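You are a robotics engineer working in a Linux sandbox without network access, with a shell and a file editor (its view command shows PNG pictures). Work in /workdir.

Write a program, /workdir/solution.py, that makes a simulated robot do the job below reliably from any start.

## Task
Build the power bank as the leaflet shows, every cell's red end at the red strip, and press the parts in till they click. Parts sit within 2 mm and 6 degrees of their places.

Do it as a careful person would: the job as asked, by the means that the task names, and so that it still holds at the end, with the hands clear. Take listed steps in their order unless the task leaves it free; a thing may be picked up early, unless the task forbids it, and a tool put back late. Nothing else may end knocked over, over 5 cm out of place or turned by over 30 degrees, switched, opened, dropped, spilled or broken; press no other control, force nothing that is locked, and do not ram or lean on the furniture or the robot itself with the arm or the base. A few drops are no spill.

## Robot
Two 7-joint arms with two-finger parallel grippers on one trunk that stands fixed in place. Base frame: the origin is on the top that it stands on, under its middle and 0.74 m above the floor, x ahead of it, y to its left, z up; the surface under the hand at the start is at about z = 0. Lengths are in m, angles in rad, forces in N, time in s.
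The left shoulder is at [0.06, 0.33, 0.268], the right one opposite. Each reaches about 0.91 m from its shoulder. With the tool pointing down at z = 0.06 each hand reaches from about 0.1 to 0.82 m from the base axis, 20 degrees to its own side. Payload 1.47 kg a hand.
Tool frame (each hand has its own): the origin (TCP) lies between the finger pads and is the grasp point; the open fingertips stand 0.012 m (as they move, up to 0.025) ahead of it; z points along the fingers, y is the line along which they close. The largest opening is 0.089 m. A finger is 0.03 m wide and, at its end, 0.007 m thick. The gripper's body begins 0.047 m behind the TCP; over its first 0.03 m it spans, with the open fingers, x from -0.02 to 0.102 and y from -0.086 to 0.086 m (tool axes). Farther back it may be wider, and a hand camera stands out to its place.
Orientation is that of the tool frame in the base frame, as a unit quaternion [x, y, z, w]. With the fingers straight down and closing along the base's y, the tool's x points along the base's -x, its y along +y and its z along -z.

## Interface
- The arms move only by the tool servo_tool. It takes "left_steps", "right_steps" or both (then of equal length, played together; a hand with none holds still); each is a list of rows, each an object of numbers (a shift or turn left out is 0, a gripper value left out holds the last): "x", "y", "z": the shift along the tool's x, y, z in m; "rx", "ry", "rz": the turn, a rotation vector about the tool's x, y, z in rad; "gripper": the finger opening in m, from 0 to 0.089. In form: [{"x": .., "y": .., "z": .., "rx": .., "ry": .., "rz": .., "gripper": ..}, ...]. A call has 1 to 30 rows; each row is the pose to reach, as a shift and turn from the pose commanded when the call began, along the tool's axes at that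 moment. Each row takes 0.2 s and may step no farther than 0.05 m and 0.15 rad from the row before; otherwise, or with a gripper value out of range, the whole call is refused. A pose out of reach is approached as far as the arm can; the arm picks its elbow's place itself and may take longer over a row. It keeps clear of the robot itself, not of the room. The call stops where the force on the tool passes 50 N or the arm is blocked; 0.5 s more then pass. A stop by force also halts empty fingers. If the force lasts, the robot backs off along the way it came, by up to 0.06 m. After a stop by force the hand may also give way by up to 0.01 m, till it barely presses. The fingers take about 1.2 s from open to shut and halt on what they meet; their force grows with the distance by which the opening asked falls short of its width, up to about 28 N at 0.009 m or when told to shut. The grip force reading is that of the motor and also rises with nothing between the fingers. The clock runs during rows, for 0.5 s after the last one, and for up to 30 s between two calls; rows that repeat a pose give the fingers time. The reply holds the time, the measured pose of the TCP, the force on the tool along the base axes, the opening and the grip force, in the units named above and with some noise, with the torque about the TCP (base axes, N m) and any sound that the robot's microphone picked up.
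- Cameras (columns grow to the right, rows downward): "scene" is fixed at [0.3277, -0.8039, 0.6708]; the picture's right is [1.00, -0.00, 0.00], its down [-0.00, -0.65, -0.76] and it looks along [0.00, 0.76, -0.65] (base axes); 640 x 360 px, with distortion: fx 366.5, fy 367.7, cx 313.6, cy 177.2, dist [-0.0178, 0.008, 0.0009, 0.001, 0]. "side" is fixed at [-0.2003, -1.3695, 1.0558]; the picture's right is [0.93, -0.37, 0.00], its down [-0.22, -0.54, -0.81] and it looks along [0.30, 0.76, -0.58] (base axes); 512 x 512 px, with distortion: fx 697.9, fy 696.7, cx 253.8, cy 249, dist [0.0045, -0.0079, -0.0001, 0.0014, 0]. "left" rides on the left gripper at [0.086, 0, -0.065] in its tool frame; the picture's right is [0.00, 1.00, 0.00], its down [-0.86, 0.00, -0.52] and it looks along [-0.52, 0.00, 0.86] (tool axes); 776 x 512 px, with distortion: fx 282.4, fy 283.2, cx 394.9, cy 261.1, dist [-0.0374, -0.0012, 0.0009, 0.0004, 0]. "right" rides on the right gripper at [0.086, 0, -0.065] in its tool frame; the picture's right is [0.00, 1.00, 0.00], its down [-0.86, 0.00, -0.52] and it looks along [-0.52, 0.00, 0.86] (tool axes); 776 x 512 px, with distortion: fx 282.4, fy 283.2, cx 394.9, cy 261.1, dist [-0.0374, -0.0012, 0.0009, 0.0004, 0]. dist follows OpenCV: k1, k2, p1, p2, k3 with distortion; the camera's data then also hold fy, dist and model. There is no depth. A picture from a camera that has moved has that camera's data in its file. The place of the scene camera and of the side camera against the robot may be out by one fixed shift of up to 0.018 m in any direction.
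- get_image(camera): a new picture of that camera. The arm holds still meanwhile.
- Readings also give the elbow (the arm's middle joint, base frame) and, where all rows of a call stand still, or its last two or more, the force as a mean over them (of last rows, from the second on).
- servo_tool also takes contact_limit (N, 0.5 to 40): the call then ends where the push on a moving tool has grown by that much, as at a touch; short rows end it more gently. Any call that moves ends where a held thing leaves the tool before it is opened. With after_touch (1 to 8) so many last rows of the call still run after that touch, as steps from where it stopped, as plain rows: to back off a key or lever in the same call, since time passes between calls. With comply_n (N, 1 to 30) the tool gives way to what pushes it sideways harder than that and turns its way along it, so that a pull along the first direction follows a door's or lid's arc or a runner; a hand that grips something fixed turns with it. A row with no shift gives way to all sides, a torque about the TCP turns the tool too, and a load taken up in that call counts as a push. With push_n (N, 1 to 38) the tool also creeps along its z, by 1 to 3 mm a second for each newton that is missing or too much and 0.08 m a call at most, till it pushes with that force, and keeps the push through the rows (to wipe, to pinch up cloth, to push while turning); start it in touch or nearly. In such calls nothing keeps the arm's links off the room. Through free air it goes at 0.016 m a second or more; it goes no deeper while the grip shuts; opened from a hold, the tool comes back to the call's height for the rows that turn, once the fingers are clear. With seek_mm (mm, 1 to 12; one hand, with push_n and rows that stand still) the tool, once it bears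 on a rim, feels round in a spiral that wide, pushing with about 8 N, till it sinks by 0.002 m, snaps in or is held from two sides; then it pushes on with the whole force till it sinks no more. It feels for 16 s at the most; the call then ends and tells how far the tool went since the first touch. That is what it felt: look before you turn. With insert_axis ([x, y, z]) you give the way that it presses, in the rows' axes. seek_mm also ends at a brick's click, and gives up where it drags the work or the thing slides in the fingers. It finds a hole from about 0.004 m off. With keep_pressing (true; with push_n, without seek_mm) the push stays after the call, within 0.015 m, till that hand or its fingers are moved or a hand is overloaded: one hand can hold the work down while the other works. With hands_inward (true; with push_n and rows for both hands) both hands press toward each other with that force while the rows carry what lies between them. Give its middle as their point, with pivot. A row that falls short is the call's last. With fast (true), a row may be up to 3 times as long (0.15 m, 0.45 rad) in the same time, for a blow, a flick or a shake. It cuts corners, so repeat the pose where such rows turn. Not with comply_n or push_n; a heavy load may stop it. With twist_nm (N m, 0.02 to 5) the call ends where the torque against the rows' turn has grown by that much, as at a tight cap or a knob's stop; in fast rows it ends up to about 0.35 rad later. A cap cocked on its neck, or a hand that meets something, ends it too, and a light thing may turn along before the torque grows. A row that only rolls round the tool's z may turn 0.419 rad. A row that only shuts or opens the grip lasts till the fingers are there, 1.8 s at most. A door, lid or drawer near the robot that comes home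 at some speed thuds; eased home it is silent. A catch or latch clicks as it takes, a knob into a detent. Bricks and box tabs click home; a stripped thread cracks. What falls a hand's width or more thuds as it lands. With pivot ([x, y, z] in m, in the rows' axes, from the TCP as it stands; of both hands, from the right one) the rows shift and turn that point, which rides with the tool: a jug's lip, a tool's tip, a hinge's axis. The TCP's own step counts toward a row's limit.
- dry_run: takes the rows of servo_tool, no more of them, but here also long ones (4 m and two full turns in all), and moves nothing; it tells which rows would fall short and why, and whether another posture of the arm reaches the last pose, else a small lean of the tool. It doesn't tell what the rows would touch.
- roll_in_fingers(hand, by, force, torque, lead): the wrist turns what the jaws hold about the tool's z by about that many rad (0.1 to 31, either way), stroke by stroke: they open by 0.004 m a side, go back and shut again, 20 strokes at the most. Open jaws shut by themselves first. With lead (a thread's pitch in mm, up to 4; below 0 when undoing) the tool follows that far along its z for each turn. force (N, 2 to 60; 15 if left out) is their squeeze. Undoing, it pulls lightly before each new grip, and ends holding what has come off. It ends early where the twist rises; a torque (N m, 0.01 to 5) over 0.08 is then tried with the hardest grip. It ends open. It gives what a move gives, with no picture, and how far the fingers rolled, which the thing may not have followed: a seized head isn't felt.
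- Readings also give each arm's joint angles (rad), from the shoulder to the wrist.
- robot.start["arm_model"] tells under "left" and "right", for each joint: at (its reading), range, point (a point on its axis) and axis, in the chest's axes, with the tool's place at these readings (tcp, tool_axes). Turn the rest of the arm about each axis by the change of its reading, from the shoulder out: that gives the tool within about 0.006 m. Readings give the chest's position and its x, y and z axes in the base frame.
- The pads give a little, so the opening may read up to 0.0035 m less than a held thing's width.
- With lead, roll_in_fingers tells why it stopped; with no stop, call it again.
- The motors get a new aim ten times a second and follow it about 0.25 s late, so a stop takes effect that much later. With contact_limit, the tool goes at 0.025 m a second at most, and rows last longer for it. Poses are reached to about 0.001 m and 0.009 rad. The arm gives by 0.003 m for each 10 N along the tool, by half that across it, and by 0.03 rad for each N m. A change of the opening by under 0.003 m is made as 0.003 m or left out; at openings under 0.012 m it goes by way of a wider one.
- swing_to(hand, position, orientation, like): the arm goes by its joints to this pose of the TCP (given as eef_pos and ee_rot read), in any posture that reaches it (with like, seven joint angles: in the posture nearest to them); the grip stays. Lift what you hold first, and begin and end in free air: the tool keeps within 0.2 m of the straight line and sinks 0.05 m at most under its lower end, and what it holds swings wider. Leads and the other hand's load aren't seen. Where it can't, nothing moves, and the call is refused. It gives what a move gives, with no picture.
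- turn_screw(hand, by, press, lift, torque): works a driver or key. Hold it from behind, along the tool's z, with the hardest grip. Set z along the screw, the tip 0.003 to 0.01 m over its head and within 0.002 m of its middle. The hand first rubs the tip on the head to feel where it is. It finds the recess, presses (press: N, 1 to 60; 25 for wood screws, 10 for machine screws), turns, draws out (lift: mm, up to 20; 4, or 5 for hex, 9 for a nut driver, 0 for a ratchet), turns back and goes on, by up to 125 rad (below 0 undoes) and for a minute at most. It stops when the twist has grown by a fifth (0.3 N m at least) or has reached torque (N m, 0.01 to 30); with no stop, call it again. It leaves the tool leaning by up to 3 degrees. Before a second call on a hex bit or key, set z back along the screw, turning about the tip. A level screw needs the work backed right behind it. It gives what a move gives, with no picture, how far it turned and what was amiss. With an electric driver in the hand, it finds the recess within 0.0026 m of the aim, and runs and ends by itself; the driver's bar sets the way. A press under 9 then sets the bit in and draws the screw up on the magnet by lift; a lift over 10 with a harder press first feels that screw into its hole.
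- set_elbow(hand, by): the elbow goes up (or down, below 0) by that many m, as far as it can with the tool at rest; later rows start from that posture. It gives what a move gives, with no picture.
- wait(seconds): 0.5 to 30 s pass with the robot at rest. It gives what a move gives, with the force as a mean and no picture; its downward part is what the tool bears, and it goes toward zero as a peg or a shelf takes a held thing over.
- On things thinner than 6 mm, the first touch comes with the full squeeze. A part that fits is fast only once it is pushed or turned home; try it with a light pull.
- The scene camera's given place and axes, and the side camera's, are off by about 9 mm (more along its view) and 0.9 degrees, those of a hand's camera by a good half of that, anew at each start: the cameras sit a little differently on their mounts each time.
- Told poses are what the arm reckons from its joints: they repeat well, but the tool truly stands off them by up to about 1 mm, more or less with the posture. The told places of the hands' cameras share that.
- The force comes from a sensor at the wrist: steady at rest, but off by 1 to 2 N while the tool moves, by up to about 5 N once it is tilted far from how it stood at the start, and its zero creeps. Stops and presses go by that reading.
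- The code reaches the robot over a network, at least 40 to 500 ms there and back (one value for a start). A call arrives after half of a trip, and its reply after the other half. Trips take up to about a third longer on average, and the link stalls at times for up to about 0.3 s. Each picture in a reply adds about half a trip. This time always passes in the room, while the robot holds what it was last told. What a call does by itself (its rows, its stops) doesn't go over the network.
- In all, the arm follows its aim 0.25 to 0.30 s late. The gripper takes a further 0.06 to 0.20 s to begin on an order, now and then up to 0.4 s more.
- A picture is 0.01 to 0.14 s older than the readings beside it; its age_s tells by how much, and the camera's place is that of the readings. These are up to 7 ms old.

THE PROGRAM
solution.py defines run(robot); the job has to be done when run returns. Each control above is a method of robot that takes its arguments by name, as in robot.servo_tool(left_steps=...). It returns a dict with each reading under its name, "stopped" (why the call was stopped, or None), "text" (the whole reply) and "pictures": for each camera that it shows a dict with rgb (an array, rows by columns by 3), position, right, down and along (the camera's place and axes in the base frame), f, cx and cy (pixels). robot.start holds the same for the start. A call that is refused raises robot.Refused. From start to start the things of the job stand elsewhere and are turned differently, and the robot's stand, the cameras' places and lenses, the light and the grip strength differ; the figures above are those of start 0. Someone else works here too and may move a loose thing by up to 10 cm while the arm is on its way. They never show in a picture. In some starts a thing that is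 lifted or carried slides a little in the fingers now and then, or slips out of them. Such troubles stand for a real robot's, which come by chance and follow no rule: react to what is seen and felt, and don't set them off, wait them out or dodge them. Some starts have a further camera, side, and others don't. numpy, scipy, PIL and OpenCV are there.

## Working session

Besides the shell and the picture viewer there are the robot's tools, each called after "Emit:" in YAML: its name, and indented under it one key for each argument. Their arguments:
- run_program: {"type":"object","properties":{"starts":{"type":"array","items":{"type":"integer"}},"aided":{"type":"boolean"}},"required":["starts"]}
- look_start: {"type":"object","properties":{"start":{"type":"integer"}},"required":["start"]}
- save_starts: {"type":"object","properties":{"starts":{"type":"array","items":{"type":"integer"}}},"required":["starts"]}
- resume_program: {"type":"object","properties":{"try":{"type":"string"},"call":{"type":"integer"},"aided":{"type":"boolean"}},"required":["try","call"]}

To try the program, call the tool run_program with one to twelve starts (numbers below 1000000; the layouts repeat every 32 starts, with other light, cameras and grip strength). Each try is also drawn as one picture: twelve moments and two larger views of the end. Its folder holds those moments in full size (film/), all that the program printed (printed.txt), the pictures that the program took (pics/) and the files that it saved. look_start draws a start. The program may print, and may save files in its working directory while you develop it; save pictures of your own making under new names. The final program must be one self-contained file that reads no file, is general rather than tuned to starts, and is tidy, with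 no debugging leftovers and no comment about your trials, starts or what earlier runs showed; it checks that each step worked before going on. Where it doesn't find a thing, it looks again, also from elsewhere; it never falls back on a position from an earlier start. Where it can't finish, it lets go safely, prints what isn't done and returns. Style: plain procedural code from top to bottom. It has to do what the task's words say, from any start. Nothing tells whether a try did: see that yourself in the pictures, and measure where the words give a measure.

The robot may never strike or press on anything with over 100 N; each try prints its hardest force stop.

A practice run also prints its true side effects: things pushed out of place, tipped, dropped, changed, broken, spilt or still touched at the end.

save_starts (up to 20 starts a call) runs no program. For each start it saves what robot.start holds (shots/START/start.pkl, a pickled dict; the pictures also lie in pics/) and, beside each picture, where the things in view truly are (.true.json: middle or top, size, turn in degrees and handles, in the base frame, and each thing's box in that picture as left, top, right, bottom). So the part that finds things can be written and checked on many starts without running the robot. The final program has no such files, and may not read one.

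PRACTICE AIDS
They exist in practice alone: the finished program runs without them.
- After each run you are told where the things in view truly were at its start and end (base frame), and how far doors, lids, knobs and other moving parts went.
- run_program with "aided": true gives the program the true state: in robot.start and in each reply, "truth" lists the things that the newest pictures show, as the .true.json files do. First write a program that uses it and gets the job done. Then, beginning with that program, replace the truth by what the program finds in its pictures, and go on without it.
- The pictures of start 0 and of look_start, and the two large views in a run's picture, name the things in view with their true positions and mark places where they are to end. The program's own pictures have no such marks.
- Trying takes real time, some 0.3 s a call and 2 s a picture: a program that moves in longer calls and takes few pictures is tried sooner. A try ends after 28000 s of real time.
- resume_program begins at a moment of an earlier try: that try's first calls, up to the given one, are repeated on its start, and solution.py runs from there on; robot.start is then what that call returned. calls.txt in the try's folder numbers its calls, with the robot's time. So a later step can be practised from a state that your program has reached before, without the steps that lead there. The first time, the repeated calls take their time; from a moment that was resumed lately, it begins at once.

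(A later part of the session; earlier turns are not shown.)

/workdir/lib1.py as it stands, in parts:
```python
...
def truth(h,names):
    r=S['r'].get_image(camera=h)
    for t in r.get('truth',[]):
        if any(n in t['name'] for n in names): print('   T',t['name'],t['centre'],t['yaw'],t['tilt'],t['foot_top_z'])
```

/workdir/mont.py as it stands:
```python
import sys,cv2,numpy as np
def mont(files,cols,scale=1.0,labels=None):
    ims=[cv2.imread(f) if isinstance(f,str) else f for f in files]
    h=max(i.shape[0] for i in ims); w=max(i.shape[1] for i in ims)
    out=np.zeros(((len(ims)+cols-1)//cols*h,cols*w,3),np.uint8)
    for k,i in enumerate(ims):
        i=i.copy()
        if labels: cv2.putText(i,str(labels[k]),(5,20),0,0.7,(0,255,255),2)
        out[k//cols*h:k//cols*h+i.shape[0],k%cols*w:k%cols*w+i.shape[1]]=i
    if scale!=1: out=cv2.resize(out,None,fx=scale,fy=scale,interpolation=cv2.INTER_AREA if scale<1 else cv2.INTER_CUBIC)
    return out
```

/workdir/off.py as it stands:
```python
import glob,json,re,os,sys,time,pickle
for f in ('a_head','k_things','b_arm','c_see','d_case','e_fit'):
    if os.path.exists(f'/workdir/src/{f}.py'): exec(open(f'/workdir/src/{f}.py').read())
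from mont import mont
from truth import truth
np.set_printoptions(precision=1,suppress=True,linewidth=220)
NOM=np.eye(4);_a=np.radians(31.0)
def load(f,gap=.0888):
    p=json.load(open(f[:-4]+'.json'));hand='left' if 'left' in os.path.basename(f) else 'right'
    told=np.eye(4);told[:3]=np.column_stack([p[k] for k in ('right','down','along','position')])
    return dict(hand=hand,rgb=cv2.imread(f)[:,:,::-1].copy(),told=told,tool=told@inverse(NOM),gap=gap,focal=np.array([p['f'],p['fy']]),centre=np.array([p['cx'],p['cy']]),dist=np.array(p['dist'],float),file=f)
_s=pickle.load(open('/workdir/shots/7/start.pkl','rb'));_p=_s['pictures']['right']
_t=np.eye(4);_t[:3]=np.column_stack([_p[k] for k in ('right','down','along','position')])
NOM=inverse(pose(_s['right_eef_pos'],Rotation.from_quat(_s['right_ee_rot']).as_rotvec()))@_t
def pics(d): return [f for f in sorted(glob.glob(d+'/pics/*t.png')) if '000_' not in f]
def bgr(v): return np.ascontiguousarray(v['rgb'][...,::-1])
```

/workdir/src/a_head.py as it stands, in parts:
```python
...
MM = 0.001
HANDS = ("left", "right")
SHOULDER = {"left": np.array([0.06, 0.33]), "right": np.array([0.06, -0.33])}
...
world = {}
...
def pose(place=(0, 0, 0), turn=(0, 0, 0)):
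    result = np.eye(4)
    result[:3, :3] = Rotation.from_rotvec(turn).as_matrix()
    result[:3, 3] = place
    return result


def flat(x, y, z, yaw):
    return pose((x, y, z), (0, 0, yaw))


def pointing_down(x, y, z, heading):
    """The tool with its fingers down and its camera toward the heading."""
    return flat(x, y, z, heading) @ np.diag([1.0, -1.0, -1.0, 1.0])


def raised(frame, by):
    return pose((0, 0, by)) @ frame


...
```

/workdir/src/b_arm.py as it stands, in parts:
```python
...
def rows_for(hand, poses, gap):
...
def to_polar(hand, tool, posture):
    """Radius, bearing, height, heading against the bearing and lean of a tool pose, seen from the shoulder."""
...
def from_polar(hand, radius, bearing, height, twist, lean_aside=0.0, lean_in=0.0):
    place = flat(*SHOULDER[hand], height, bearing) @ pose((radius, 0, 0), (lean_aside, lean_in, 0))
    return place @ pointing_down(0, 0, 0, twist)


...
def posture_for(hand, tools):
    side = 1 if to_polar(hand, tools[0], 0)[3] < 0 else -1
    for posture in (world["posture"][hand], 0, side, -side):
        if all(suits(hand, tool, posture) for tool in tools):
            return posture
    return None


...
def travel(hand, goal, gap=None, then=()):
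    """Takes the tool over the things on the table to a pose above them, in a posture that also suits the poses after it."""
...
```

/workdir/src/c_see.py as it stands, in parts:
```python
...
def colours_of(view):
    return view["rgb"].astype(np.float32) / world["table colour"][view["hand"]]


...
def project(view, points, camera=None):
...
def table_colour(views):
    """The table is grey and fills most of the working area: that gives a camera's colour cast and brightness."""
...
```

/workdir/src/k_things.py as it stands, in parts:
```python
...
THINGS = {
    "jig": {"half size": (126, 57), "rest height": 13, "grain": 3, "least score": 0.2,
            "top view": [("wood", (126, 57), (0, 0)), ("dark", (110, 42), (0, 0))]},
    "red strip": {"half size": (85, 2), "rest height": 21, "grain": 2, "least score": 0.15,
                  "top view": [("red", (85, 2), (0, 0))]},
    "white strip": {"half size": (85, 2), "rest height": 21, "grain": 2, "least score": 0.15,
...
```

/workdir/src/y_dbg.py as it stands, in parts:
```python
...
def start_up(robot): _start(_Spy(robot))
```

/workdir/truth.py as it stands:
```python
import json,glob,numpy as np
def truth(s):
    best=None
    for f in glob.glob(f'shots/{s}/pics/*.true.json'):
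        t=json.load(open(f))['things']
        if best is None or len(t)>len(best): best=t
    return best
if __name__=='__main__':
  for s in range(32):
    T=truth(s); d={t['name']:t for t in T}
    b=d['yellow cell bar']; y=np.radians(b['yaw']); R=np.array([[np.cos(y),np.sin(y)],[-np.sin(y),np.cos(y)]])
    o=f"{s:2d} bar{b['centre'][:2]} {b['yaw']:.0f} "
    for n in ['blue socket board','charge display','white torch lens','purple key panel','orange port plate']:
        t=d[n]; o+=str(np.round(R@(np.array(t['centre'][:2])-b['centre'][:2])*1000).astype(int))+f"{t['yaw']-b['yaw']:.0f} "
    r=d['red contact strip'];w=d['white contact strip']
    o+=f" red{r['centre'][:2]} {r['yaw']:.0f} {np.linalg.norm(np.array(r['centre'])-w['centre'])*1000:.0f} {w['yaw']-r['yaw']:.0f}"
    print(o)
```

Emit:
run_program:
  starts: [0,1,5,8,9,13,15,20,23,24,30]
  aided: true

```text
start 0: the program ran to its end; ended at 242 s after 106 calls; force stops 0; side effects: none; picture: runs/019_start0/film.png
truly, at the start (base frame, m): red contact strip middle [0.443, 0.28, 0.013], turned -90.0 degrees; white contact strip middle [0.403, 0.28, 0.013], turned -90.0 degrees; orange port plate middle [0.27, -0.45, 0.014], turned -78.0 degrees; white torch lens middle [0.242, -0.349, 0.014], turned -78.0 degrees; purple key panel middle [0.253, -0.4, 0.014], turned -78.0 degrees; green round cell middle [0.161, 0.461, 0.009], turned 31.0 degrees; green round cell middle [0.171, 0.411, 0.009], turned 131.0 degrees; green round cell middle [0.336, 0.346, 0.013], turned -10.0 degrees; green round cell middle [0.364, 0.321, 0.013], turned 15.0 degrees; green round cell middle [0.285, 0.263, 0.014], turned 90.0 degrees; green round cell middle [0.285, 0.229, 0.014], turned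 -90.0 degrees; green round cell middle [0.285, 0.195, 0.014], turned 90.0 degrees; green round cell middle [0.275, 0.142, 0.013], turned -104.0 degrees; blue socket board middle [0.22, -0.246, 0.02], turned -78.0 degrees; charge display middle [0.232, -0.3, 0.014], turned -78.0 degrees; yellow cell bar middle [0.302, -0.331, 0.016], turned -78.0 degrees
truly, at the end (base frame, m): red contact strip middle [0.443, 0.28, 0.013], turned -90.0 degrees; white contact strip middle [0.403, 0.28, 0.013], turned -90.0 degrees; orange port plate middle [0.27, -0.45, 0.014], turned -78.0 degrees; white torch lens middle [0.242, -0.349, 0.014], turned -78.0 degrees; purple key panel middle [0.253, -0.4, 0.014], turned -78.0 degrees; green round cell middle [0.161, 0.461, 0.009], turned 31.0 degrees; green round cell middle [0.171, 0.411, 0.009], turned 131.0 degrees; green round cell middle [0.336, 0.346, 0.013], turned -10.0 degrees; green round cell middle [0.364, 0.321, 0.013], turned 15.0 degrees; green round cell middle [0.285, 0.263, 0.014], turned 90.0 degrees; green round cell middle [0.285, 0.229, 0.014], turned -90.0 degrees; green round cell middle [0.285, 0.195, 0.014], turned 90.0 degrees; green round cell middle [0.275, 0.142, 0.013], turned -104.0 degrees; blue socket board middle [0.22, -0.246, 0.02], turned -78.0 degrees; charge display middle [0.232, -0.3, 0.014], turned -78.0 degrees; yellow cell bar middle [0.302, -0.331, 0.016], turned -78.0 degrees
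case right [20, 19, 18, 19, 18] [-1.2  2.4  3.5 -0.5  6.7  4.1] [320.9 -19.9 -90.3]
case left [19, 18, 13, 18, 18] [-2.9 -0.7  2.5  1.6 -2.7 -1.1] [318.2 -20.9 -90.1]
!! left left hand out of reach, approached as far as the arm can: row 3 (row 3: the arm would meet the robot's body; short by 0.009 m and 0.0 rad) None
no travel cell 0.13741178988718544 0.08518357184416825

start 1: the program ran to its end; ended at 188 s after 96 calls; force stops 0; side effects: none; picture: runs/019_start1/film.png
truly, at the start (base frame, m): red contact strip middle [0.443, 0.58, 0.013], turned -90.0 degrees; white contact strip middle [0.403, 0.58, 0.013], turned -90.0 degrees; orange port plate middle [0.166, -0.148, 0.014], turned -83.0 degrees; white torch lens middle [0.146, -0.044, 0.014], turned -83.0 degrees; purple key panel middle [0.152, -0.096, 0.014], turned -83.0 degrees; green round cell middle [0.149, 0.671, 0.009], turned 84.0 degrees; green round cell middle [0.273, 0.73, 0.013], turned -169.0 degrees; green round cell middle [0.312, 0.649, 0.015], turned -64.0 degrees; green round cell middle [0.082, 0.495, 0.009], turned 140.0 degrees; green round cell middle [0.285, 0.563, 0.014], turned 90.0 degrees; green round cell middle [0.254, 0.53, 0.014], turned -93.0 degrees; green round cell middle [0.164, 0.511, 0.009], turned -179.0 degrees; green round cell middle [0.219, 0.394, 0.009], turned 93.0 degrees; blue socket board middle [0.132, 0.06, 0.02], turned -83.0 degrees; charge display middle [0.139, 0.005, 0.014], turned -83.0 degrees; yellow cell bar middle [0.208, -0.031, 0.016], turned -83.0 degrees
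truly, at the end (base frame, m): red contact strip middle [0.443, 0.58, 0.013], turned -90.0 degrees; white contact strip middle [0.403, 0.58, 0.013], turned -90.0 degrees; orange port plate middle [0.166, -0.148, 0.014], turned -83.0 degrees; white torch lens middle [0.146, -0.044, 0.014], turned -83.0 degrees; purple key panel middle [0.152, -0.096, 0.014], turned -83.0 degrees; green round cell middle [0.149, 0.671, 0.009], turned 84.0 degrees; green round cell middle [0.273, 0.73, 0.013], turned -169.0 degrees; green round cell middle [0.312, 0.649, 0.015], turned -64.0 degrees; green round cell middle [0.082, 0.495, 0.009], turned 140.0 degrees; green round cell middle [0.285, 0.563, 0.014], turned 90.0 degrees; green round cell middle [0.254, 0.53, 0.014], turned -93.0 degrees; green round cell middle [0.164, 0.511, 0.009], turned -179.0 degrees; green round cell middle [0.219, 0.394, 0.009], turned 93.0 degrees; blue socket board middle [0.132, 0.06, 0.02], turned -83.0 degrees; charge display middle [0.139, 0.005, 0.014], turned -83.0 degrees; yellow cell bar middle [0.208, -0.031, 0.016], turned -83.0 degrees
case right [20, 18, 18, 20, 18] [-4.6 -1.  -8.  -0.  14.6  6. ] [320.1 279.3 -90. ]
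case left [18, 18, 14, 18, 20] [-2.2  1.   2.5 -1.  -6.  -2.9] [320.2 280.5 -90.8]

start 5: the program ran to its end; ended at 207 s after 98 calls; force stops 0; side effects: none; picture: runs/019_start5/film.png
truly, at the start (base frame, m): red contact strip middle [0.433, 0.462, 0.013], turned -85.0 degrees; white contact strip middle [0.393, 0.459, 0.013], turned -85.0 degrees; orange port plate middle [0.203, -0.3, 0.014], turned -103.0 degrees; white torch lens middle [0.219, -0.196, 0.014], turned -103.0 degrees; purple key panel middle [0.208, -0.246, 0.014], turned -103.0 degrees; green round cell middle [0.289, 0.57, 0.014], turned 99.0 degrees; green round cell middle [0.268, 0.533, 0.014], turned 95.0 degrees; green round cell middle [0.087, 0.557, 0.009], turned -149.0 degrees; green round cell middle [0.001, 0.429, 0.009], turned -47.0 degrees; green round cell middle [0.296, 0.486, 0.013], turned 100.0 degrees; green round cell middle [0.349, 0.433, 0.013], turned -138.0 degrees; green round cell middle [0.283, 0.364, 0.014], turned 95.0 degrees; green round cell middle [0.154, 0.151, 0.009], turned 89.0 degrees; blue socket board middle [0.242, -0.093, 0.02], turned -103.0 degrees; charge display middle [0.23, -0.147, 0.014], turned -103.0 degrees; yellow cell bar middle [0.282, -0.204, 0.016], turned -103.0 degrees
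truly, at the end (base frame, m): red contact strip middle [0.433, 0.462, 0.013], turned -85.0 degrees; white contact strip middle [0.393, 0.459, 0.013], turned -85.0 degrees; orange port plate middle [0.203, -0.3, 0.014], turned -103.0 degrees; white torch lens middle [0.219, -0.196, 0.014], turned -103.0 degrees; purple key panel middle [0.208, -0.246, 0.014], turned -103.0 degrees; green round cell middle [0.289, 0.57, 0.014], turned 99.0 degrees; green round cell middle [0.268, 0.533, 0.014], turned 95.0 degrees; green round cell middle [0.087, 0.557, 0.009], turned -149.0 degrees; green round cell middle [0.001, 0.429, 0.009], turned -47.0 degrees; green round cell middle [0.296, 0.486, 0.013], turned 100.0 degrees; green round cell middle [0.349, 0.433, 0.013], turned -138.0 degrees; green round cell middle [0.283, 0.364, 0.014], turned 95.0 degrees; green round cell middle [0.154, 0.151, 0.009], turned 89.0 degrees; blue socket board middle [0.242, -0.093, 0.02], turned -103.0 degrees; charge display middle [0.23, -0.147, 0.014], turned -103.0 degrees; yellow cell bar middle [0.282, -0.204, 0.016], turned -103.0 degrees
case right [20, 20, 18, 20, 17] [ 2.5  6.   0.5  1.5 -1.4 -1.1] [270.6 130.  -90.3]
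case left [19, 18, 16, 18, 20] [-4.4  5.  -6.  -4.8  0.1  0.7] [269.  129.7 -90.6]

start 8: the program ran to its end; ended at 199 s after 101 calls; force stops 0; side effects: none; picture: runs/019_start8/film.png
truly, at the start (base frame, m): red contact strip middle [0.429, 0.077, 0.013], turned -87.0 degrees; white contact strip middle [0.389, 0.075, 0.013], turned -87.0 degrees; orange port plate middle [0.217, -0.68, 0.014], turned -78.0 degrees; white torch lens middle [0.188, -0.579, 0.014], turned -78.0 degrees; purple key panel middle [0.199, -0.629, 0.014], turned -78.0 degrees; green round cell middle [0.283, 0.17, 0.013], turned -90.0 degrees; green round cell middle [0.375, 0.262, 0.009], turned 4.0 degrees; green round cell middle [0.268, 0.119, 0.014], turned -87.0 degrees; green round cell middle [0.27, 0.085, 0.014], turned -87.0 degrees; green round cell middle [0.272, 0.051, 0.014], turned 93.0 degrees; green round cell middle [0.274, 0.017, 0.014], turned -87.0 degrees; green round cell middle [0.276, -0.017, 0.014], turned 93.0 degrees; green round cell middle [0.278, -0.051, 0.014], turned -87.0 degrees; blue socket board middle [0.166, -0.476, 0.02], turned -78.0 degrees; charge display middle [0.177, -0.53, 0.014], turned -78.0 degrees; yellow cell bar middle [0.249, -0.56, 0.016], turned -78.0 degrees
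truly, at the end (base frame, m): red contact strip middle [0.429, 0.077, 0.013], turned -87.0 degrees; white contact strip middle [0.389, 0.075, 0.013], turned -87.0 degrees; orange port plate middle [0.217, -0.68, 0.014], turned -78.0 degrees; white torch lens middle [0.188, -0.579, 0.014], turned -78.0 degrees; purple key panel middle [0.199, -0.629, 0.014], turned -78.0 degrees; green round cell middle [0.283, 0.17, 0.013], turned -90.0 degrees; green round cell middle [0.375, 0.262, 0.009], turned 4.0 degrees; green round cell middle [0.268, 0.119, 0.014], turned -87.0 degrees; green round cell middle [0.27, 0.085, 0.014], turned -87.0 degrees; green round cell middle [0.272, 0.051, 0.014], turned 93.0 degrees; green round cell middle [0.274, 0.017, 0.014], turned -87.0 degrees; green round cell middle [0.276, -0.017, 0.014], turned 93.0 degrees; green round cell middle [0.278, -0.051, 0.014], turned -87.0 degrees; blue socket board middle [0.166, -0.476, 0.02], turned -78.0 degrees; charge display middle [0.177, -0.53, 0.014], turned -78.0 degrees; yellow cell bar middle [0.249, -0.56, 0.016], turned -78.0 degrees
case right [19, 19, 17, 18, 18] [ 3.6 -1.5 -2.5  1.  -0.7 -0.7] [ 320.  -218.8  -90. ]
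case left [19, 18, 16, 17, 18] [ 2.5 -0.4 -1.7 -1.7 -0.5 -0.5] [ 320.1 -221.   -89.2]

start 9: the program ran to its end; ended at 200 s after 98 calls; force stops 0; side effects: none; picture: runs/019_start9/film.png
truly, at the start (base frame, m): red contact strip middle [0.311, 0.076, 0.013], turned -89.0 degrees; white contact strip middle [0.271, 0.075, 0.013], turned -89.0 degrees; orange port plate middle [0.251, -0.634, 0.014], turned -101.0 degrees; white torch lens middle [0.264, -0.529, 0.014], turned -101.0 degrees; purple key panel middle [0.254, -0.58, 0.014], turned -101.0 degrees; green round cell middle [0.206, 0.24, 0.011], turned -165.0 degrees; green round cell middle [0.114, 0.185, 0.014], turned -119.0 degrees; green round cell middle [0.152, 0.123, 0.014], turned -89.0 degrees; green round cell middle [0.153, 0.089, 0.014], turned -89.0 degrees; green round cell middle [0.154, 0.055, 0.014], turned 91.0 degrees; green round cell middle [0.181, 0.003, 0.014], turned -97.0 degrees; green round cell middle [0.101, -0.056, 0.013], turned 132.0 degrees; green round cell middle [0.211, -0.104, 0.009], turned 113.0 degrees; blue socket board middle [0.285, -0.426, 0.02], turned -101.0 degrees; charge display middle [0.274, -0.48, 0.014], turned -101.0 degrees; yellow cell bar middle [0.327, -0.536, 0.016], turned -101.0 degrees
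truly, at the end (base frame, m): red contact strip middle [0.311, 0.076, 0.013], turned -89.0 degrees; white contact strip middle [0.271, 0.075, 0.013], turned -89.0 degrees; orange port plate middle [0.251, -0.634, 0.014], turned -101.0 degrees; white torch lens middle [0.264, -0.529, 0.014], turned -101.0 degrees; purple key panel middle [0.254, -0.58, 0.014], turned -101.0 degrees; green round cell middle [0.206, 0.24, 0.011], turned -165.0 degrees; green round cell middle [0.114, 0.185, 0.014], turned -119.0 degrees; green round cell middle [0.152, 0.123, 0.014], turned -89.0 degrees; green round cell middle [0.153, 0.089, 0.014], turned -89.0 degrees; green round cell middle [0.154, 0.055, 0.014], turned 91.0 degrees; green round cell middle [0.181, 0.003, 0.014], turned -97.0 degrees; green round cell middle [0.101, -0.056, 0.013], turned 132.0 degrees; green round cell middle [0.211, -0.104, 0.009], turned 113.0 degrees; blue socket board middle [0.285, -0.426, 0.02], turned -101.0 degrees; charge display middle [0.274, -0.48, 0.014], turned -101.0 degrees; yellow cell bar middle [0.327, -0.536, 0.016], turned -101.0 degrees
case right [18, 18, 17, 19, 18] [-3.3 -2.   1.3 -3.  -3.2 -1.4] [ 320.9 -219.9  -89.6]
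case left [17, 18, 16, 17, 19] [ 2.7  0.8 -6.7  4.7 -0.1 -0.2] [ 320.2 -219.   -90.1]

start 13: the program ran to its end; ended at 240 s after 104 calls; force stops 0; side effects: none; picture: runs/019_start13/film.png
truly, at the start (base frame, m): red contact strip middle [0.443, 0.38, 0.013], turned -90.0 degrees; white contact strip middle [0.403, 0.38, 0.013], turned -90.0 degrees; orange port plate middle [0.273, -0.389, 0.014], turned -76.0 degrees; white torch lens middle [0.24, -0.289, 0.014], turned -76.0 degrees; purple key panel middle [0.253, -0.339, 0.014], turned -76.0 degrees; green round cell middle [0.349, 0.584, 0.009], turned -38.0 degrees; green round cell middle [0.156, 0.54, 0.009], turned 111.0 degrees; green round cell middle [0.353, 0.473, 0.013], turned 28.0 degrees; green round cell middle [0.24, 0.483, 0.014], turned 69.0 degrees; green round cell middle [0.229, 0.404, 0.013], turned -5.0 degrees; green round cell middle [0.36, 0.345, 0.013], turned -42.0 degrees; green round cell middle [0.285, 0.353, 0.016], turned 161.0 degrees; green round cell middle [0.062, 0.213, 0.009], turned 95.0 degrees; blue socket board middle [0.214, -0.187, 0.02], turned -76.0 degrees; charge display middle [0.228, -0.24, 0.014], turned -76.0 degrees; yellow cell bar middle [0.3, -0.268, 0.016], turned -76.0 degrees
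truly, at the end (base frame, m): red contact strip middle [0.443, 0.38, 0.013], turned -90.0 degrees; white contact strip middle [0.403, 0.38, 0.013], turned -90.0 degrees; orange port plate middle [0.273, -0.389, 0.014], turned -76.0 degrees; white torch lens middle [0.24, -0.289, 0.014], turned -76.0 degrees; purple key panel middle [0.253, -0.339, 0.014], turned -76.0 degrees; green round cell middle [0.349, 0.584, 0.009], turned -38.0 degrees; green round cell middle [0.156, 0.54, 0.009], turned 111.0 degrees; green round cell middle [0.353, 0.473, 0.013], turned 28.0 degrees; green round cell middle [0.24, 0.483, 0.014], turned 69.0 degrees; green round cell middle [0.229, 0.404, 0.013], turned -5.0 degrees; green round cell middle [0.36, 0.345, 0.013], turned -42.0 degrees; green round cell middle [0.285, 0.353, 0.016], turned 161.0 degrees; green round cell middle [0.062, 0.213, 0.009], turned 95.0 degrees; blue socket board middle [0.214, -0.187, 0.02], turned -76.0 degrees; charge display middle [0.228, -0.24, 0.014], turned -76.0 degrees; yellow cell bar middle [0.3, -0.268, 0.016], turned -76.0 degrees
case right [19, 19, 18, 18, 18] [ 2.  -0.4  1.9  5.1 -8.  -3.7] [320.6  80.6 -90.1]
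case left [19, 18, 14, 18, 18] [ 1.  -1.5 -3.   8.3  1.6  1.2] [320.6  78.5 -89.6]

start 15: the program ran to its end; ended at 230 s after 108 calls; force stops 0; side effects: none; picture: runs/019_start15/film.png
truly, at the start (base frame, m): red contact strip middle [0.461, 0.329, 0.013], turned -90.0 degrees; white contact strip middle [0.421, 0.329, 0.013], turned -90.0 degrees; orange port plate middle [0.195, -0.418, 0.014], turned -90.0 degrees; white torch lens middle [0.188, -0.313, 0.014], turned -90.0 degrees; purple key panel middle [0.188, -0.365, 0.014], turned -90.0 degrees; green round cell middle [0.188, 0.52, 0.009], turned 159.0 degrees; green round cell middle [0.277, 0.432, 0.013], turned -96.0 degrees; green round cell middle [0.348, 0.419, 0.013], turned 157.0 degrees; green round cell middle [0.303, 0.346, 0.014], turned -90.0 degrees; green round cell middle [0.21, 0.355, 0.011], turned 97.0 degrees; green round cell middle [0.27, 0.224, 0.013], turned -82.0 degrees; green round cell middle [0.166, 0.215, 0.009], turned 137.0 degrees; green round cell middle [0.392, 0.206, 0.013], turned -3.0 degrees; blue socket board middle [0.187, -0.208, 0.02], turned -90.0 degrees; charge display middle [0.187, -0.263, 0.014], turned -90.0 degrees; yellow cell bar middle [0.251, -0.307, 0.016], turned -90.0 degrees
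truly, at the end (base frame, m): red contact strip middle [0.461, 0.329, 0.013], turned -90.0 degrees; white contact strip middle [0.421, 0.329, 0.013], turned -90.0 degrees; orange port plate middle [0.195, -0.418, 0.014], turned -90.0 degrees; white torch lens middle [0.188, -0.313, 0.014], turned -90.0 degrees; purple key panel middle [0.188, -0.365, 0.014], turned -90.0 degrees; green round cell middle [0.188, 0.52, 0.009], turned 159.0 degrees; green round cell middle [0.277, 0.432, 0.013], turned -96.0 degrees; green round cell middle [0.348, 0.419, 0.013], turned 157.0 degrees; green round cell middle [0.303, 0.346, 0.014], turned -90.0 degrees; green round cell middle [0.21, 0.355, 0.011], turned 97.0 degrees; green round cell middle [0.27, 0.224, 0.013], turned -82.0 degrees; green round cell middle [0.166, 0.215, 0.009], turned 137.0 degrees; green round cell middle [0.392, 0.206, 0.013], turned -3.0 degrees; blue socket board middle [0.187, -0.208, 0.02], turned -90.0 degrees; charge display middle [0.187, -0.263, 0.014], turned -90.0 degrees; yellow cell bar middle [0.251, -0.307, 0.016], turned -90.0 degrees
case right [20, 19, 18, 19, 18] [ 6.1 -0.9  3.4  6.6 -1.6 -1.6] [319.9  30.7 -90.1]
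case left [20, 18, 13, 17, 18] [ 1.7 -1.   0.9  5.8  2.5  1.2] [320.1  29.  -90.1]

start 20: the program ran to its end; ended at 184 s after 96 calls; force stops 0; side effects: none; picture: runs/019_start20/film.png
truly, at the start (base frame, m): red contact strip middle [0.461, 0.095, 0.013], turned -85.0 degrees; white contact strip middle [0.421, 0.091, 0.013], turned -85.0 degrees; orange port plate middle [0.284, -0.656, 0.014], turned -92.0 degrees; white torch lens middle [0.281, -0.55, 0.014], turned -92.0 degrees; purple key panel middle [0.279, -0.602, 0.014], turned -92.0 degrees; green round cell middle [0.293, 0.2, 0.014], turned -85.0 degrees; green round cell middle [0.296, 0.166, 0.014], turned 95.0 degrees; green round cell middle [0.142, 0.051, 0.009], turned 166.0 degrees; green round cell middle [0.19, 0.062, 0.009], turned -176.0 degrees; green round cell middle [0.305, 0.064, 0.014], turned 95.0 degrees; green round cell middle [0.066, -0.112, 0.009], turned -108.0 degrees; green round cell middle [0.165, -0.2, 0.009], turned 153.0 degrees; green round cell middle [0.09, -0.176, 0.009], turned -75.0 degrees; blue socket board middle [0.285, -0.445, 0.02], turned -92.0 degrees; charge display middle [0.283, -0.5, 0.014], turned -92.0 degrees; yellow cell bar middle [0.344, -0.548, 0.016], turned -92.0 degrees
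truly, at the end (base frame, m): red contact strip middle [0.461, 0.095, 0.013], turned -85.0 degrees; white contact strip middle [0.421, 0.091, 0.013], turned -85.0 degrees; orange port plate middle [0.284, -0.656, 0.014], turned -92.0 degrees; white torch lens middle [0.281, -0.55, 0.014], turned -92.0 degrees; purple key panel middle [0.279, -0.602, 0.014], turned -92.0 degrees; green round cell middle [0.293, 0.2, 0.014], turned -85.0 degrees; green round cell middle [0.296, 0.166, 0.014], turned 95.0 degrees; green round cell middle [0.142, 0.051, 0.009], turned 166.0 degrees; green round cell middle [0.19, 0.062, 0.009], turned -176.0 degrees; green round cell middle [0.305, 0.064, 0.014], turned 95.0 degrees; green round cell middle [0.066, -0.112, 0.009], turned -108.0 degrees; green round cell middle [0.165, -0.2, 0.009], turned 153.0 degrees; green round cell middle [0.09, -0.176, 0.009], turned -75.0 degrees; blue socket board middle [0.285, -0.445, 0.02], turned -92.0 degrees; charge display middle [0.283, -0.5, 0.014], turned -92.0 degrees; yellow cell bar middle [0.344, -0.548, 0.016], turned -92.0 degrees
case right [19, 18, 18, 17, 18] [ 0.4 -1.9 -4.1  1.4  0.   0.5] [ 320.8 -219.5  -90. ]
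case left [20, 18, 16, 18, 19] [ -1.1   2.6 -12.2   5.7 -14.7  -5.1] [ 319.  -220.1  -90.8]

start 23: the program ran to its end; ended at 196 s after 99 calls; force stops 0; side effects: none; picture: runs/019_start23/film.png
truly, at the start (base frame, m): red contact strip middle [0.422, 0.038, 0.013], turned -90.0 degrees; white contact strip middle [0.382, 0.038, 0.013], turned -90.0 degrees; orange port plate middle [0.167, -0.751, 0.014], turned -60.0 degrees; white torch lens middle [0.108, -0.663, 0.014], turned -60.0 degrees; purple key panel middle [0.134, -0.708, 0.014], turned -60.0 degrees; green round cell middle [0.273, 0.232, 0.009], turned 0.0 degrees; green round cell middle [0.264, 0.123, 0.014], turned 90.0 degrees; green round cell middle [0.119, 0.113, 0.009], turned 29.0 degrees; green round cell middle [0.11, 0.051, 0.009], turned -177.0 degrees; green round cell middle [0.312, 0.025, 0.013], turned 99.0 degrees; green round cell middle [0.264, -0.013, 0.014], turned -90.0 degrees; green round cell middle [0.256, -0.067, 0.015], turned 69.0 degrees; green round cell middle [0.046, -0.186, 0.009], turned -41.0 degrees; blue socket board middle [0.055, -0.573, 0.02], turned -60.0 degrees; charge display middle [0.083, -0.62, 0.014], turned -60.0 degrees; yellow cell bar middle [0.16, -0.627, 0.016], turned -60.0 degrees
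truly, at the end (base frame, m): red contact strip middle [0.422, 0.038, 0.013], turned -90.0 degrees; white contact strip middle [0.382, 0.038, 0.013], turned -90.0 degrees; orange port plate middle [0.167, -0.751, 0.014], turned -60.0 degrees; white torch lens middle [0.108, -0.663, 0.014], turned -60.0 degrees; purple key panel middle [0.134, -0.708, 0.014], turned -60.0 degrees; green round cell middle [0.273, 0.232, 0.009], turned 0.0 degrees; green round cell middle [0.264, 0.123, 0.014], turned 90.0 degrees; green round cell middle [0.119, 0.113, 0.009], turned 29.0 degrees; green round cell middle [0.11, 0.051, 0.009], turned -177.0 degrees; green round cell middle [0.312, 0.025, 0.013], turned 99.0 degrees; green round cell middle [0.264, -0.013, 0.014], turned -90.0 degrees; green round cell middle [0.256, -0.067, 0.015], turned 69.0 degrees; green round cell middle [0.046, -0.186, 0.009], turned -41.0 degrees; blue socket board middle [0.055, -0.573, 0.02], turned -60.0 degrees; charge display middle [0.083, -0.62, 0.014], turned -60.0 degrees; yellow cell bar middle [0.16, -0.627, 0.016], turned -60.0 degrees
case right [18, 19, 18, 17, 19] [ 6.8 -3.7  3.   5.   4.3  1.9] [ 269.7 -270.1  -89.9]
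!! left left hand out of reach, approached as far as the arm can: row 23 (row 23: the arm would meet the other arm; short by 0.006 m and 0.017 rad) None
!! left left hand out of reach, approached as far as the arm can: row 1 (row 1: the arm would meet the other arm; short by 0.004 m and 0.122 rad) None
!! left left hand out of reach, approached as far as the arm can: row 1 (row 1: the arm would meet the other arm; short by 0.013 m and 0.122 rad) None
case left [20, 20, 20, 17, 18] [1.9 0.5 5.3 5.5 6.3 3.4] [ 270.7 -270.5  -90.5]
!! right right hand out of reach, approached as far as the arm can: row 30 (row 30: the arm would meet the robot's body; short by 0.02 m and 0.052 rad) None
no travel cell 0.14467895493125463 -0.8125026211120381

start 24: the program ran to its end; ended at 186 s after 97 calls; force stops 0; side effects: none; picture: runs/019_start24/film.png
truly, at the start (base frame, m): red contact strip middle [0.493, 0.593, 0.013], turned -97.0 degrees; white contact strip middle [0.454, 0.597, 0.013], turned -97.0 degrees; orange port plate middle [0.148, -0.124, 0.014], turned -106.0 degrees; white torch lens middle [0.17, -0.021, 0.014], turned -106.0 degrees; purple key panel middle [0.156, -0.071, 0.014], turned -106.0 degrees; green round cell middle [0.35, 0.729, 0.014], turned -97.0 degrees; green round cell middle [0.254, 0.729, 0.011], turned 60.0 degrees; green round cell middle [0.33, 0.68, 0.014], turned -106.0 degrees; green round cell middle [0.348, 0.592, 0.013], turned 84.0 degrees; green round cell middle [0.199, 0.593, 0.009], turned -12.0 degrees; green round cell middle [0.33, 0.56, 0.014], turned -97.0 degrees; green round cell middle [0.117, 0.443, 0.009], turned 75.0 degrees; green round cell middle [0.202, 0.328, 0.009],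 turned -102.0 degrees; blue socket board middle [0.199, 0.079, 0.02], turned -106.0 degrees; charge display middle [0.184, 0.027, 0.014], turned -106.0 degrees; yellow cell bar middle [0.232, -0.034, 0.016], turned -106.0 degrees
truly, at the end (base frame, m): red contact strip middle [0.493, 0.593, 0.013], turned -97.0 degrees; white contact strip middle [0.454, 0.597, 0.013], turned -97.0 degrees; orange port plate middle [0.148, -0.124, 0.014], turned -106.0 degrees; white torch lens middle [0.17, -0.021, 0.014], turned -106.0 degrees; purple key panel middle [0.156, -0.071, 0.014], turned -106.0 degrees; green round cell middle [0.35, 0.729, 0.014], turned -97.0 degrees; green round cell middle [0.254, 0.729, 0.011], turned 60.0 degrees; green round cell middle [0.33, 0.68, 0.014], turned -106.0 degrees; green round cell middle [0.348, 0.592, 0.013], turned 84.0 degrees; green round cell middle [0.199, 0.593, 0.009], turned -12.0 degrees; green round cell middle [0.33, 0.56, 0.014], turned -97.0 degrees; green round cell middle [0.117, 0.443, 0.009], turned 75.0 degrees; green round cell middle [0.202, 0.328, 0.009], turned -102.0 degrees; blue socket board middle [0.199, 0.079, 0.02], turned -106.0 degrees; charge display middle [0.184, 0.027, 0.014], turned -106.0 degrees; yellow cell bar middle [0.232, -0.034, 0.016], turned -106.0 degrees
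case right [20, 18, 17, 20, 18] [-4.9  1.4 10.9  8.6  1.4  1.3] [321.1 278.9 -90.7]
case left [18, 18, 17, 18, 20] [  0.5   2.7 -12.9  -5.3   3.4   2.1] [319.3 280.6 -89.6]

start 30: the program ran to its end; ended at 248 s after 106 calls; force stops 0; side effects: none; picture: runs/019_start30/film.png
truly, at the start (base frame, m): red contact strip middle [0.474, 0.243, 0.013], turned -81.0 degrees; white contact strip middle [0.435, 0.236, 0.013], turned -81.0 degrees; orange port plate middle [0.188, -0.539, 0.014], turned -96.0 degrees; white torch lens middle [0.192, -0.434, 0.014], turned -96.0 degrees; purple key panel middle [0.186, -0.485, 0.014], turned -96.0 degrees; green round cell middle [0.185, 0.304, 0.009], turned 21.0 degrees; green round cell middle [0.284, 0.366, 0.013], turned 0.0 degrees; green round cell middle [0.31, 0.267, 0.014], turned -81.0 degrees; green round cell middle [0.315, 0.234, 0.014], turned -81.0 degrees; green round cell middle [0.161, 0.252, 0.009], turned -54.0 degrees; green round cell middle [0.242, 0.144, 0.011], turned -84.0 degrees; green round cell middle [0.153, -0.02, 0.009], turned -135.0 degrees; green round cell middle [0.391, 0.09, 0.013], turned -2.0 degrees; blue socket board middle [0.202, -0.329, 0.02], turned -96.0 degrees; charge display middle [0.197, -0.384, 0.014], turned -96.0 degrees; yellow cell bar middle [0.255, -0.435, 0.016], turned -96.0 degrees
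truly, at the end (base frame, m): red contact strip middle [0.474, 0.243, 0.013], turned -81.0 degrees; white contact strip middle [0.435, 0.236, 0.013], turned -81.0 degrees; orange port plate middle [0.188, -0.539, 0.014], turned -96.0 degrees; white torch lens middle [0.192, -0.434, 0.014], turned -96.0 degrees; purple key panel middle [0.186, -0.485, 0.014], turned -96.0 degrees; green round cell middle [0.185, 0.304, 0.009], turned 21.0 degrees; green round cell middle [0.284, 0.366, 0.013], turned 0.0 degrees; green round cell middle [0.31, 0.267, 0.014], turned -81.0 degrees; green round cell middle [0.315, 0.234, 0.014], turned -81.0 degrees; green round cell middle [0.161, 0.252, 0.009], turned -54.0 degrees; green round cell middle [0.242, 0.144, 0.011], turned -84.0 degrees; green round cell middle [0.153, -0.02, 0.009], turned -135.0 degrees; green round cell middle [0.391, 0.09, 0.013], turned -2.0 degrees; blue socket board middle [0.202, -0.329, 0.02], turned -96.0 degrees; charge display middle [0.197, -0.384, 0.014], turned -96.0 degrees; yellow cell bar middle [0.255, -0.435, 0.016], turned -96.0 degrees
case right [20, 19, 18, 19, 18] [-2.6 -0.9  4.1  1.8  0.8  0.9] [ 320.5 -120.2  -89.8]
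case left [20, 18, 17, 18, 19] [-2.8  4.5 -1.   6.3 11.8  6.3] [ 318.3 -119.5  -89.5]
```

```bash
cd /workdir/src && cat > t_map.py <<'E'
import re
def first_bad(h,poses,g):
    t=world['robot'].dry_run(**rows_for(h,poses,g))['text'];m=re.search(r'row (\d+)',t)
    if not m: return None,''
    return int(m.group(1))-1,('' if 'body' in t else 'O' if 'other arm' in t else 'J')
def run(robot):
    start_up(robot);world['mount']={h:np.zeros(6) for h in HANDS};h='right'
    out=open('map.txt','w')
    for tw in (0.1,-.5,-1.05,-1.57,-2.1,-2.6,-3.14):
        travel(h,from_polar(h,.22,0,.13,-.5),.03);travel(h,from_polar(h,.25,0,.13,tw),.03)
        for z in (.008,.05,.09,.13):
            o=''
            for lean in (0,6,12,18,24):
                rs=np.arange(.215,.075,-.005)
                k,w=first_bad(h,[from_polar(h,r,0,z,tw,lean_in=np.radians(lean))@pose((0,0,-.025)) for r in rs],.03)
                o+=' %d:%s%s'%(lean,'all' if k is None else round(rs[k]*1000+5),w)
            print('own',world['posture'][h],tw,z,o,file=out)
    for name,c,ds in (('other',SHOULDER['left'],(-1.0,-.3)),('pole',np.zeros(2),(-1.2,-.4,.4))):
        for d in ds:
            u=np.array([np.cos(d),np.sin(d)]);o=''
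            for a in np.arange(0,360,45):
                rs=np.arange(.235,.09,-.005) if name=='other' else np.arange(.22,.075,-.005)
                P=[pointing_down(*(c+u*r),.035,d+np.radians(a)) for r in rs]
                b=to_polar(h,P[15],0)
                if posture_for(h,[P[15],P[0]]) is None or not travel(h,from_polar(h,np.clip(b[0],.26,.45),b[1]*.5,.13,b[3]),.03,then=[P[15]]): o+=' %d:-'%a;continue
                k,w=first_bad(h,[raised(P[0],.09)]+P,.03)
                o+=' %d:%s%s'%(a,'all' if k is None else round(rs[max(k-1,0)]*1000+5),w)
            print(name,d,o,file=out)
    out.close()
E
../mk.sh a_head.py k_things.py b_arm.py c_see.py d_case.py f_plan.py y_dbg.py t_map.py; grep -n -B3 -A2 "out of reach" ../runs/019_start0/log.txt ../runs/019_start23/log.txt | cut -c20-170
```

```text
563 ../solution.py
log.txt-47- swing l t106 [-2.65, 0.37, 2.27, 2.05, 2.6, -0.89, -2.6] [-2.5, 0.45, 2.2, 2.07, 2.47, -0.95, -2.49] [-0.3 -0.2 -0.1] 
log.txt-48- mv l t109 at [224.5 375.8 111.7] miss [-0.1 -0.3 -0.4  2.6  0.8  1.5] F [ 0.1  0.5 -0.7] op 60.1   
log.txt-49- view 18 left cell
log.txt:50: mv l t112 at [191.4 416.2 112.6] miss [ 6.1 -5.3 -0.5  2.1 -3.6  1.8] F [ 0.2  0.4 -0.8] op 60.1   left hand out of reach, approached as fa
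log.txt-51-no travel cell 0.13741178988718544 0.08518357184416825
log.txt-52- mv l t115 at [366.7 587.6 300.5] miss [ 0.8 -0.1  0.5 -4.3  1.8 -1.6] F [0.1 0.2 1.9] op 60.1   

/log.txt-32- mv r t62 at [ 176.5 -676.2  277. ] miss [-1.   0.3 -0.6  0.7 -7.1  1.3] F [-0.2  0.2 -0.1] op 88.9   
/log.txt-33- mv r t63 at [ 104.8 -707.4  300. ] miss [-1.  -0.2  0.   0.2 -2.8 -0.5] F [-0.3  0.  -0.4] op 88.9   
/log.txt-34- mv l t70 at [399.8 283.6 241.7] miss [-0.2 -0.2  0.5  1.6 -2.1  1.4] F [ 0.3  0.  -0.2] op 88.9   
/log.txt:35: mv l t76 at [ 266.2 -264.7  200.5] miss [4.2 2.3 0.5 1.2 1.6 4.7] F [ 0.  -0.2 -0.1] op 88.9   left hand out of reach, approached as far a
/log.txt-36- view 13 left case
/log.txt:37: mv l t77 at [ 266.2 -264.4  200.7] miss [   4.2    2.6   70.7    2.5   -0.5 2304.7] F [ 0.1 -0.1 -0.1] op 88.9   left hand out of reach, a
/log.txt-38- view 14 left case
/log.txt:39: mv l t78 at [ 266.2 -264.4  200.7] miss [  4.2   2.6  90.7   1.8   1.1 804.7] F [ 0.2  0.  -0.1] op 88.9   left hand out of reach, approac
/log.txt-40- view 15 left case
/log.txt-41- mv l t81 at [ 261.9 -267.2  130.3] miss [-0.1 -0.2  0.3 -4.3 -1.1  3.1] F [ 0.3 -0.1  0. ] op 88.9   

/log.txt-62- view 25 right cell
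/log.txt-63- mv r t123 at [ 365.5 -588.5  300.3] miss [-0.4 -0.8  0.3 -0.8 -1.   0.3] F [-0.9  0.   0. ] op 60.1   
/log.txt-64- swing r t128 [-2.65, 0.37, 2.27, 2.05, 2.6, -0.89, -2.6] [-2.51, 0.45, 2.21, 2.07, 2.47, -0.94, -2.48] [-0.4  0.1  0.2] 
/log.txt:65: mv r t134 at [  47.5 -105.5  124.3] miss [ 17.4   7.5   6.4  19.4   9.6 -48.8] F [-0.4  0.1  0. ] op 60.1   right hand out of reach, appro
/log.txt-66-no travel cell 0.14467895493125463 -0.8125026211120381
/log.txt-67- mv r t136 at [  45.1 -170.6  112.8] miss [ 0.6  0.1 -0.8  4.2  3.3 -0.1] F [-0.4 -0.3  0.4] op 60.1   
```

Emit:
run_program:
  starts: [8]
  aided: true

```text
start 8: the program crashed; ended at 149 s after 195 calls; force stops 0; side effects: none; picture: runs/020_start8/film.png
truly, at the start (base frame, m): red contact strip middle [0.429, 0.077, 0.013], turned -87.0 degrees; white contact strip middle [0.389, 0.075, 0.013], turned -87.0 degrees; orange port plate middle [0.217, -0.68, 0.014], turned -78.0 degrees; white torch lens middle [0.188, -0.579, 0.014], turned -78.0 degrees; purple key panel middle [0.199, -0.629, 0.014], turned -78.0 degrees; green round cell middle [0.283, 0.17, 0.013], turned -90.0 degrees; green round cell middle [0.375, 0.262, 0.009], turned 4.0 degrees; green round cell middle [0.268, 0.119, 0.014], turned -87.0 degrees; green round cell middle [0.27, 0.085, 0.014], turned -87.0 degrees; green round cell middle [0.272, 0.051, 0.014], turned 93.0 degrees; green round cell middle [0.274, 0.017, 0.014], turned -87.0 degrees; green round cell middle [0.276, -0.017, 0.014], turned 93.0 degrees; green round cell middle [0.278, -0.051, 0.014], turned -87.0 degrees; blue socket board middle [0.166, -0.476, 0.02], turned -78.0 degrees; charge display middle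 [0.177, -0.53, 0.014], turned -78.0 degrees; yellow cell bar middle [0.249, -0.56, 0.016], turned -78.0 degrees
truly, at the end (base frame, m): red contact strip middle [0.429, 0.077, 0.013], turned -87.0 degrees; white contact strip middle [0.389, 0.075, 0.013], turned -87.0 degrees; orange port plate middle [0.217, -0.68, 0.014], turned -78.0 degrees; white torch lens middle [0.188, -0.579, 0.014], turned -78.0 degrees; purple key panel middle [0.199, -0.629, 0.014], turned -78.0 degrees; green round cell middle [0.283, 0.17, 0.013], turned -90.0 degrees; green round cell middle [0.375, 0.262, 0.009], turned 4.0 degrees; green round cell middle [0.268, 0.119, 0.014], turned -87.0 degrees; green round cell middle [0.27, 0.085, 0.014], turned -87.0 degrees; green round cell middle [0.272, 0.051, 0.014], turned 93.0 degrees; green round cell middle [0.274, 0.017, 0.014], turned -87.0 degrees; green round cell middle [0.276, -0.017, 0.014], turned 93.0 degrees; green round cell middle [0.278, -0.051, 0.014], turned -87.0 degrees; blue socket board middle [0.166, -0.476, 0.02], turned -78.0 degrees; charge display middle [0.177, -0.53, 0.014], turned -78.0 degrees; yellow cell bar middle [0.249, -0.56, 0.016], turned -78.0 degrees
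Traceback (most recent call last):
  File "solution.py", line 560, in run
    k,w=first_bad(h,[raised(P[0],.09)]+P,.03)
        ~~~~~~~~~^^^^^^^^^^^^^^^^^^^^^^^^^^^^
  File "solution.py", line 537, in first_bad
    t=world['robot'].dry_run(**rows_for(h,poses,g))['text'];m=re.search(r'row (\d+)',t)
      ~~~~~~~~~~~~~~~~~~~~~~^^^^^^^^^^^^^^^^^^^^^^^
Refused: the rows must be a list of 1 to 30 entries
```

```bash
cd /workdir; cat runs/020_start8/map.txt
```

```text
own 1 0.1 0.008  0:180 6:150 12:120 18:95 24:90
own 1 0.1 0.05  0:165 6:155 12:135 18:110 24:100
own 1 0.1 0.09  0:170 6:170 12:160 18:145 24:125
own 1 0.1 0.13  0:180 6:180 12:170 18:135 24:145
own 1 -0.5 0.008  0:130 6:150 12:110 18:100 24:100
own 1 -0.5 0.05  0:130 6:135 12:130 18:110 24:105
own 1 -0.5 0.09  0:125 6:115 12:140 18:120 24:125
own 1 -0.5 0.13  0:125 6:110 12:140 18:135 24:125
own 1 -1.05 0.008  0:140 6:150 12:120 18:115 24:105
own 1 -1.05 0.05  0:130 6:135 12:120 18:110 24:110
own 1 -1.05 0.09  0:130 6:125 12:140 18:135 24:115
own 1 -1.05 0.13  0:130 6:115 12:140 18:150 24:135
own 1 -1.57 0.008  0:160 6:150 12:135 18:125 24:110
own 1 -1.57 0.05  0:140 6:135 12:130 18:115 24:110
own 1 -1.57 0.09  0:140 6:135 12:145 18:135 24:115
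own 1 -1.57 0.13  0:135 6:125 12:150 18:145 24:140
own 1 -2.1 0.008  0:140 6:150 12:125 18:115 24:105
own 1 -2.1 0.05  0:130 6:135 12:120 18:110 24:110
own 1 -2.1 0.09  0:130 6:130 12:125 18:125 24:120
own 1 -2.1 0.13  0:160 6:160 12:150 18:135 24:145
own 1 -2.6 0.008  0:160 6:150 12:130 18:120 24:105
own 1 -2.6 0.05  0:160 6:145 12:135 18:120 24:105
own 1 -2.6 0.09  0:135 6:140 12:145 18:125 24:110
own 1 -2.6 0.13  0:195 6:190 12:195 18:175 24:155
own 1 -3.14 0.008  0:180 6:170 12:155 18:140 24:125
own 1 -3.14 0.05  0:180 6:165 12:150 18:135 24:115
own 1 -3.14 0.09  0:175 6:160 12:180 18:170 24:165
own 1 -3.14 0.13  0:185 6:180 12:220 18:200 24:190
other -1.0  0:180O 45:180O 90:180O 135:180O 180:180O 225:180O 270:180O 315:-
other -0.3  0:180O 45:180O 90:180O 135:180O 180:180O 225:180O 270:- 315:180O
```

```bash
cd /workdir && cat >> off.py <<'E'
NAMES={'red c':'red strip','white c':'white strip','blue':'board','charge':'display','orange':'plate','white t':'lens','purple':'key','green':'cell','yellow':'bar'}
def tposes(T):
    out=[]
    for t in T or []:
        n=[v for k,v in NAMES.items() if t['name'].startswith(k)]
        if n: out.append((n[0],flat(*t['centre'][:2],t['centre'][2] if n[0]=='cell' else THINGS[n[0]]['rest height']*MM,np.radians(t['yaw']))))
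    return out
def loadrun(d):
    V=pickle.load(open(d+'/views.pkl','rb'));F=pics(d)
    for v,f in zip(V,F): v['rgb']=cv2.imread(f)[:,:,::-1].copy();v['file']=f
    V=V[:len(F)]
    world['mount']={h:np.zeros(6) for h in HANDS}
    world['table colour']={h:table_colour([v for v in V[:8] if v['hand']==h]) for h in HANDS}
    for v in V: world['mount'][v['hand']]=v['mount']
    return V
DATA=['runs/018_start26']+sorted(glob.glob('runs/019_*'))
def crop(v,P,half=50,k=3,gain=150):
    u=project(v,P[:3,3]).round().astype(int);i=np.clip(colours_of(v)*gain,0,255).astype(np.uint8)[...,::-1]
    i=cv2.copyMakeBorder(i,300,300,300,300,0)[300+u[1]-half:300+u[1]+half,300+u[0]-half:300+u[0]+half]
    return cv2.resize(i,None,fx=k,fy=k,interpolation=cv2.INTER_CUBIC),lambda p:(p-u+half+.5)*k-.5
E
cat > t3.py <<'E'
from off import *
ims=[];lab=[]
for d in DATA[:10]:
    V=loadrun(d);T=dict(tposes(truth(int(d.split('start')[1]))))
    for n,half,k in (('board',54,2),('display',36,3),('lens',27,4),('key',27,4)):
        W=[v for v in V if v['tag']==n];W=(W*2)[:2]
        for v in W: ims.append(crop(v,T[n],half,k)[0]);lab.append(d[14:] if n=='board' else '')
cv2.imwrite('v/m1.png',mont(ims,8,.95,lab))
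E
python3 t3.py
```

```text
(no output)
```

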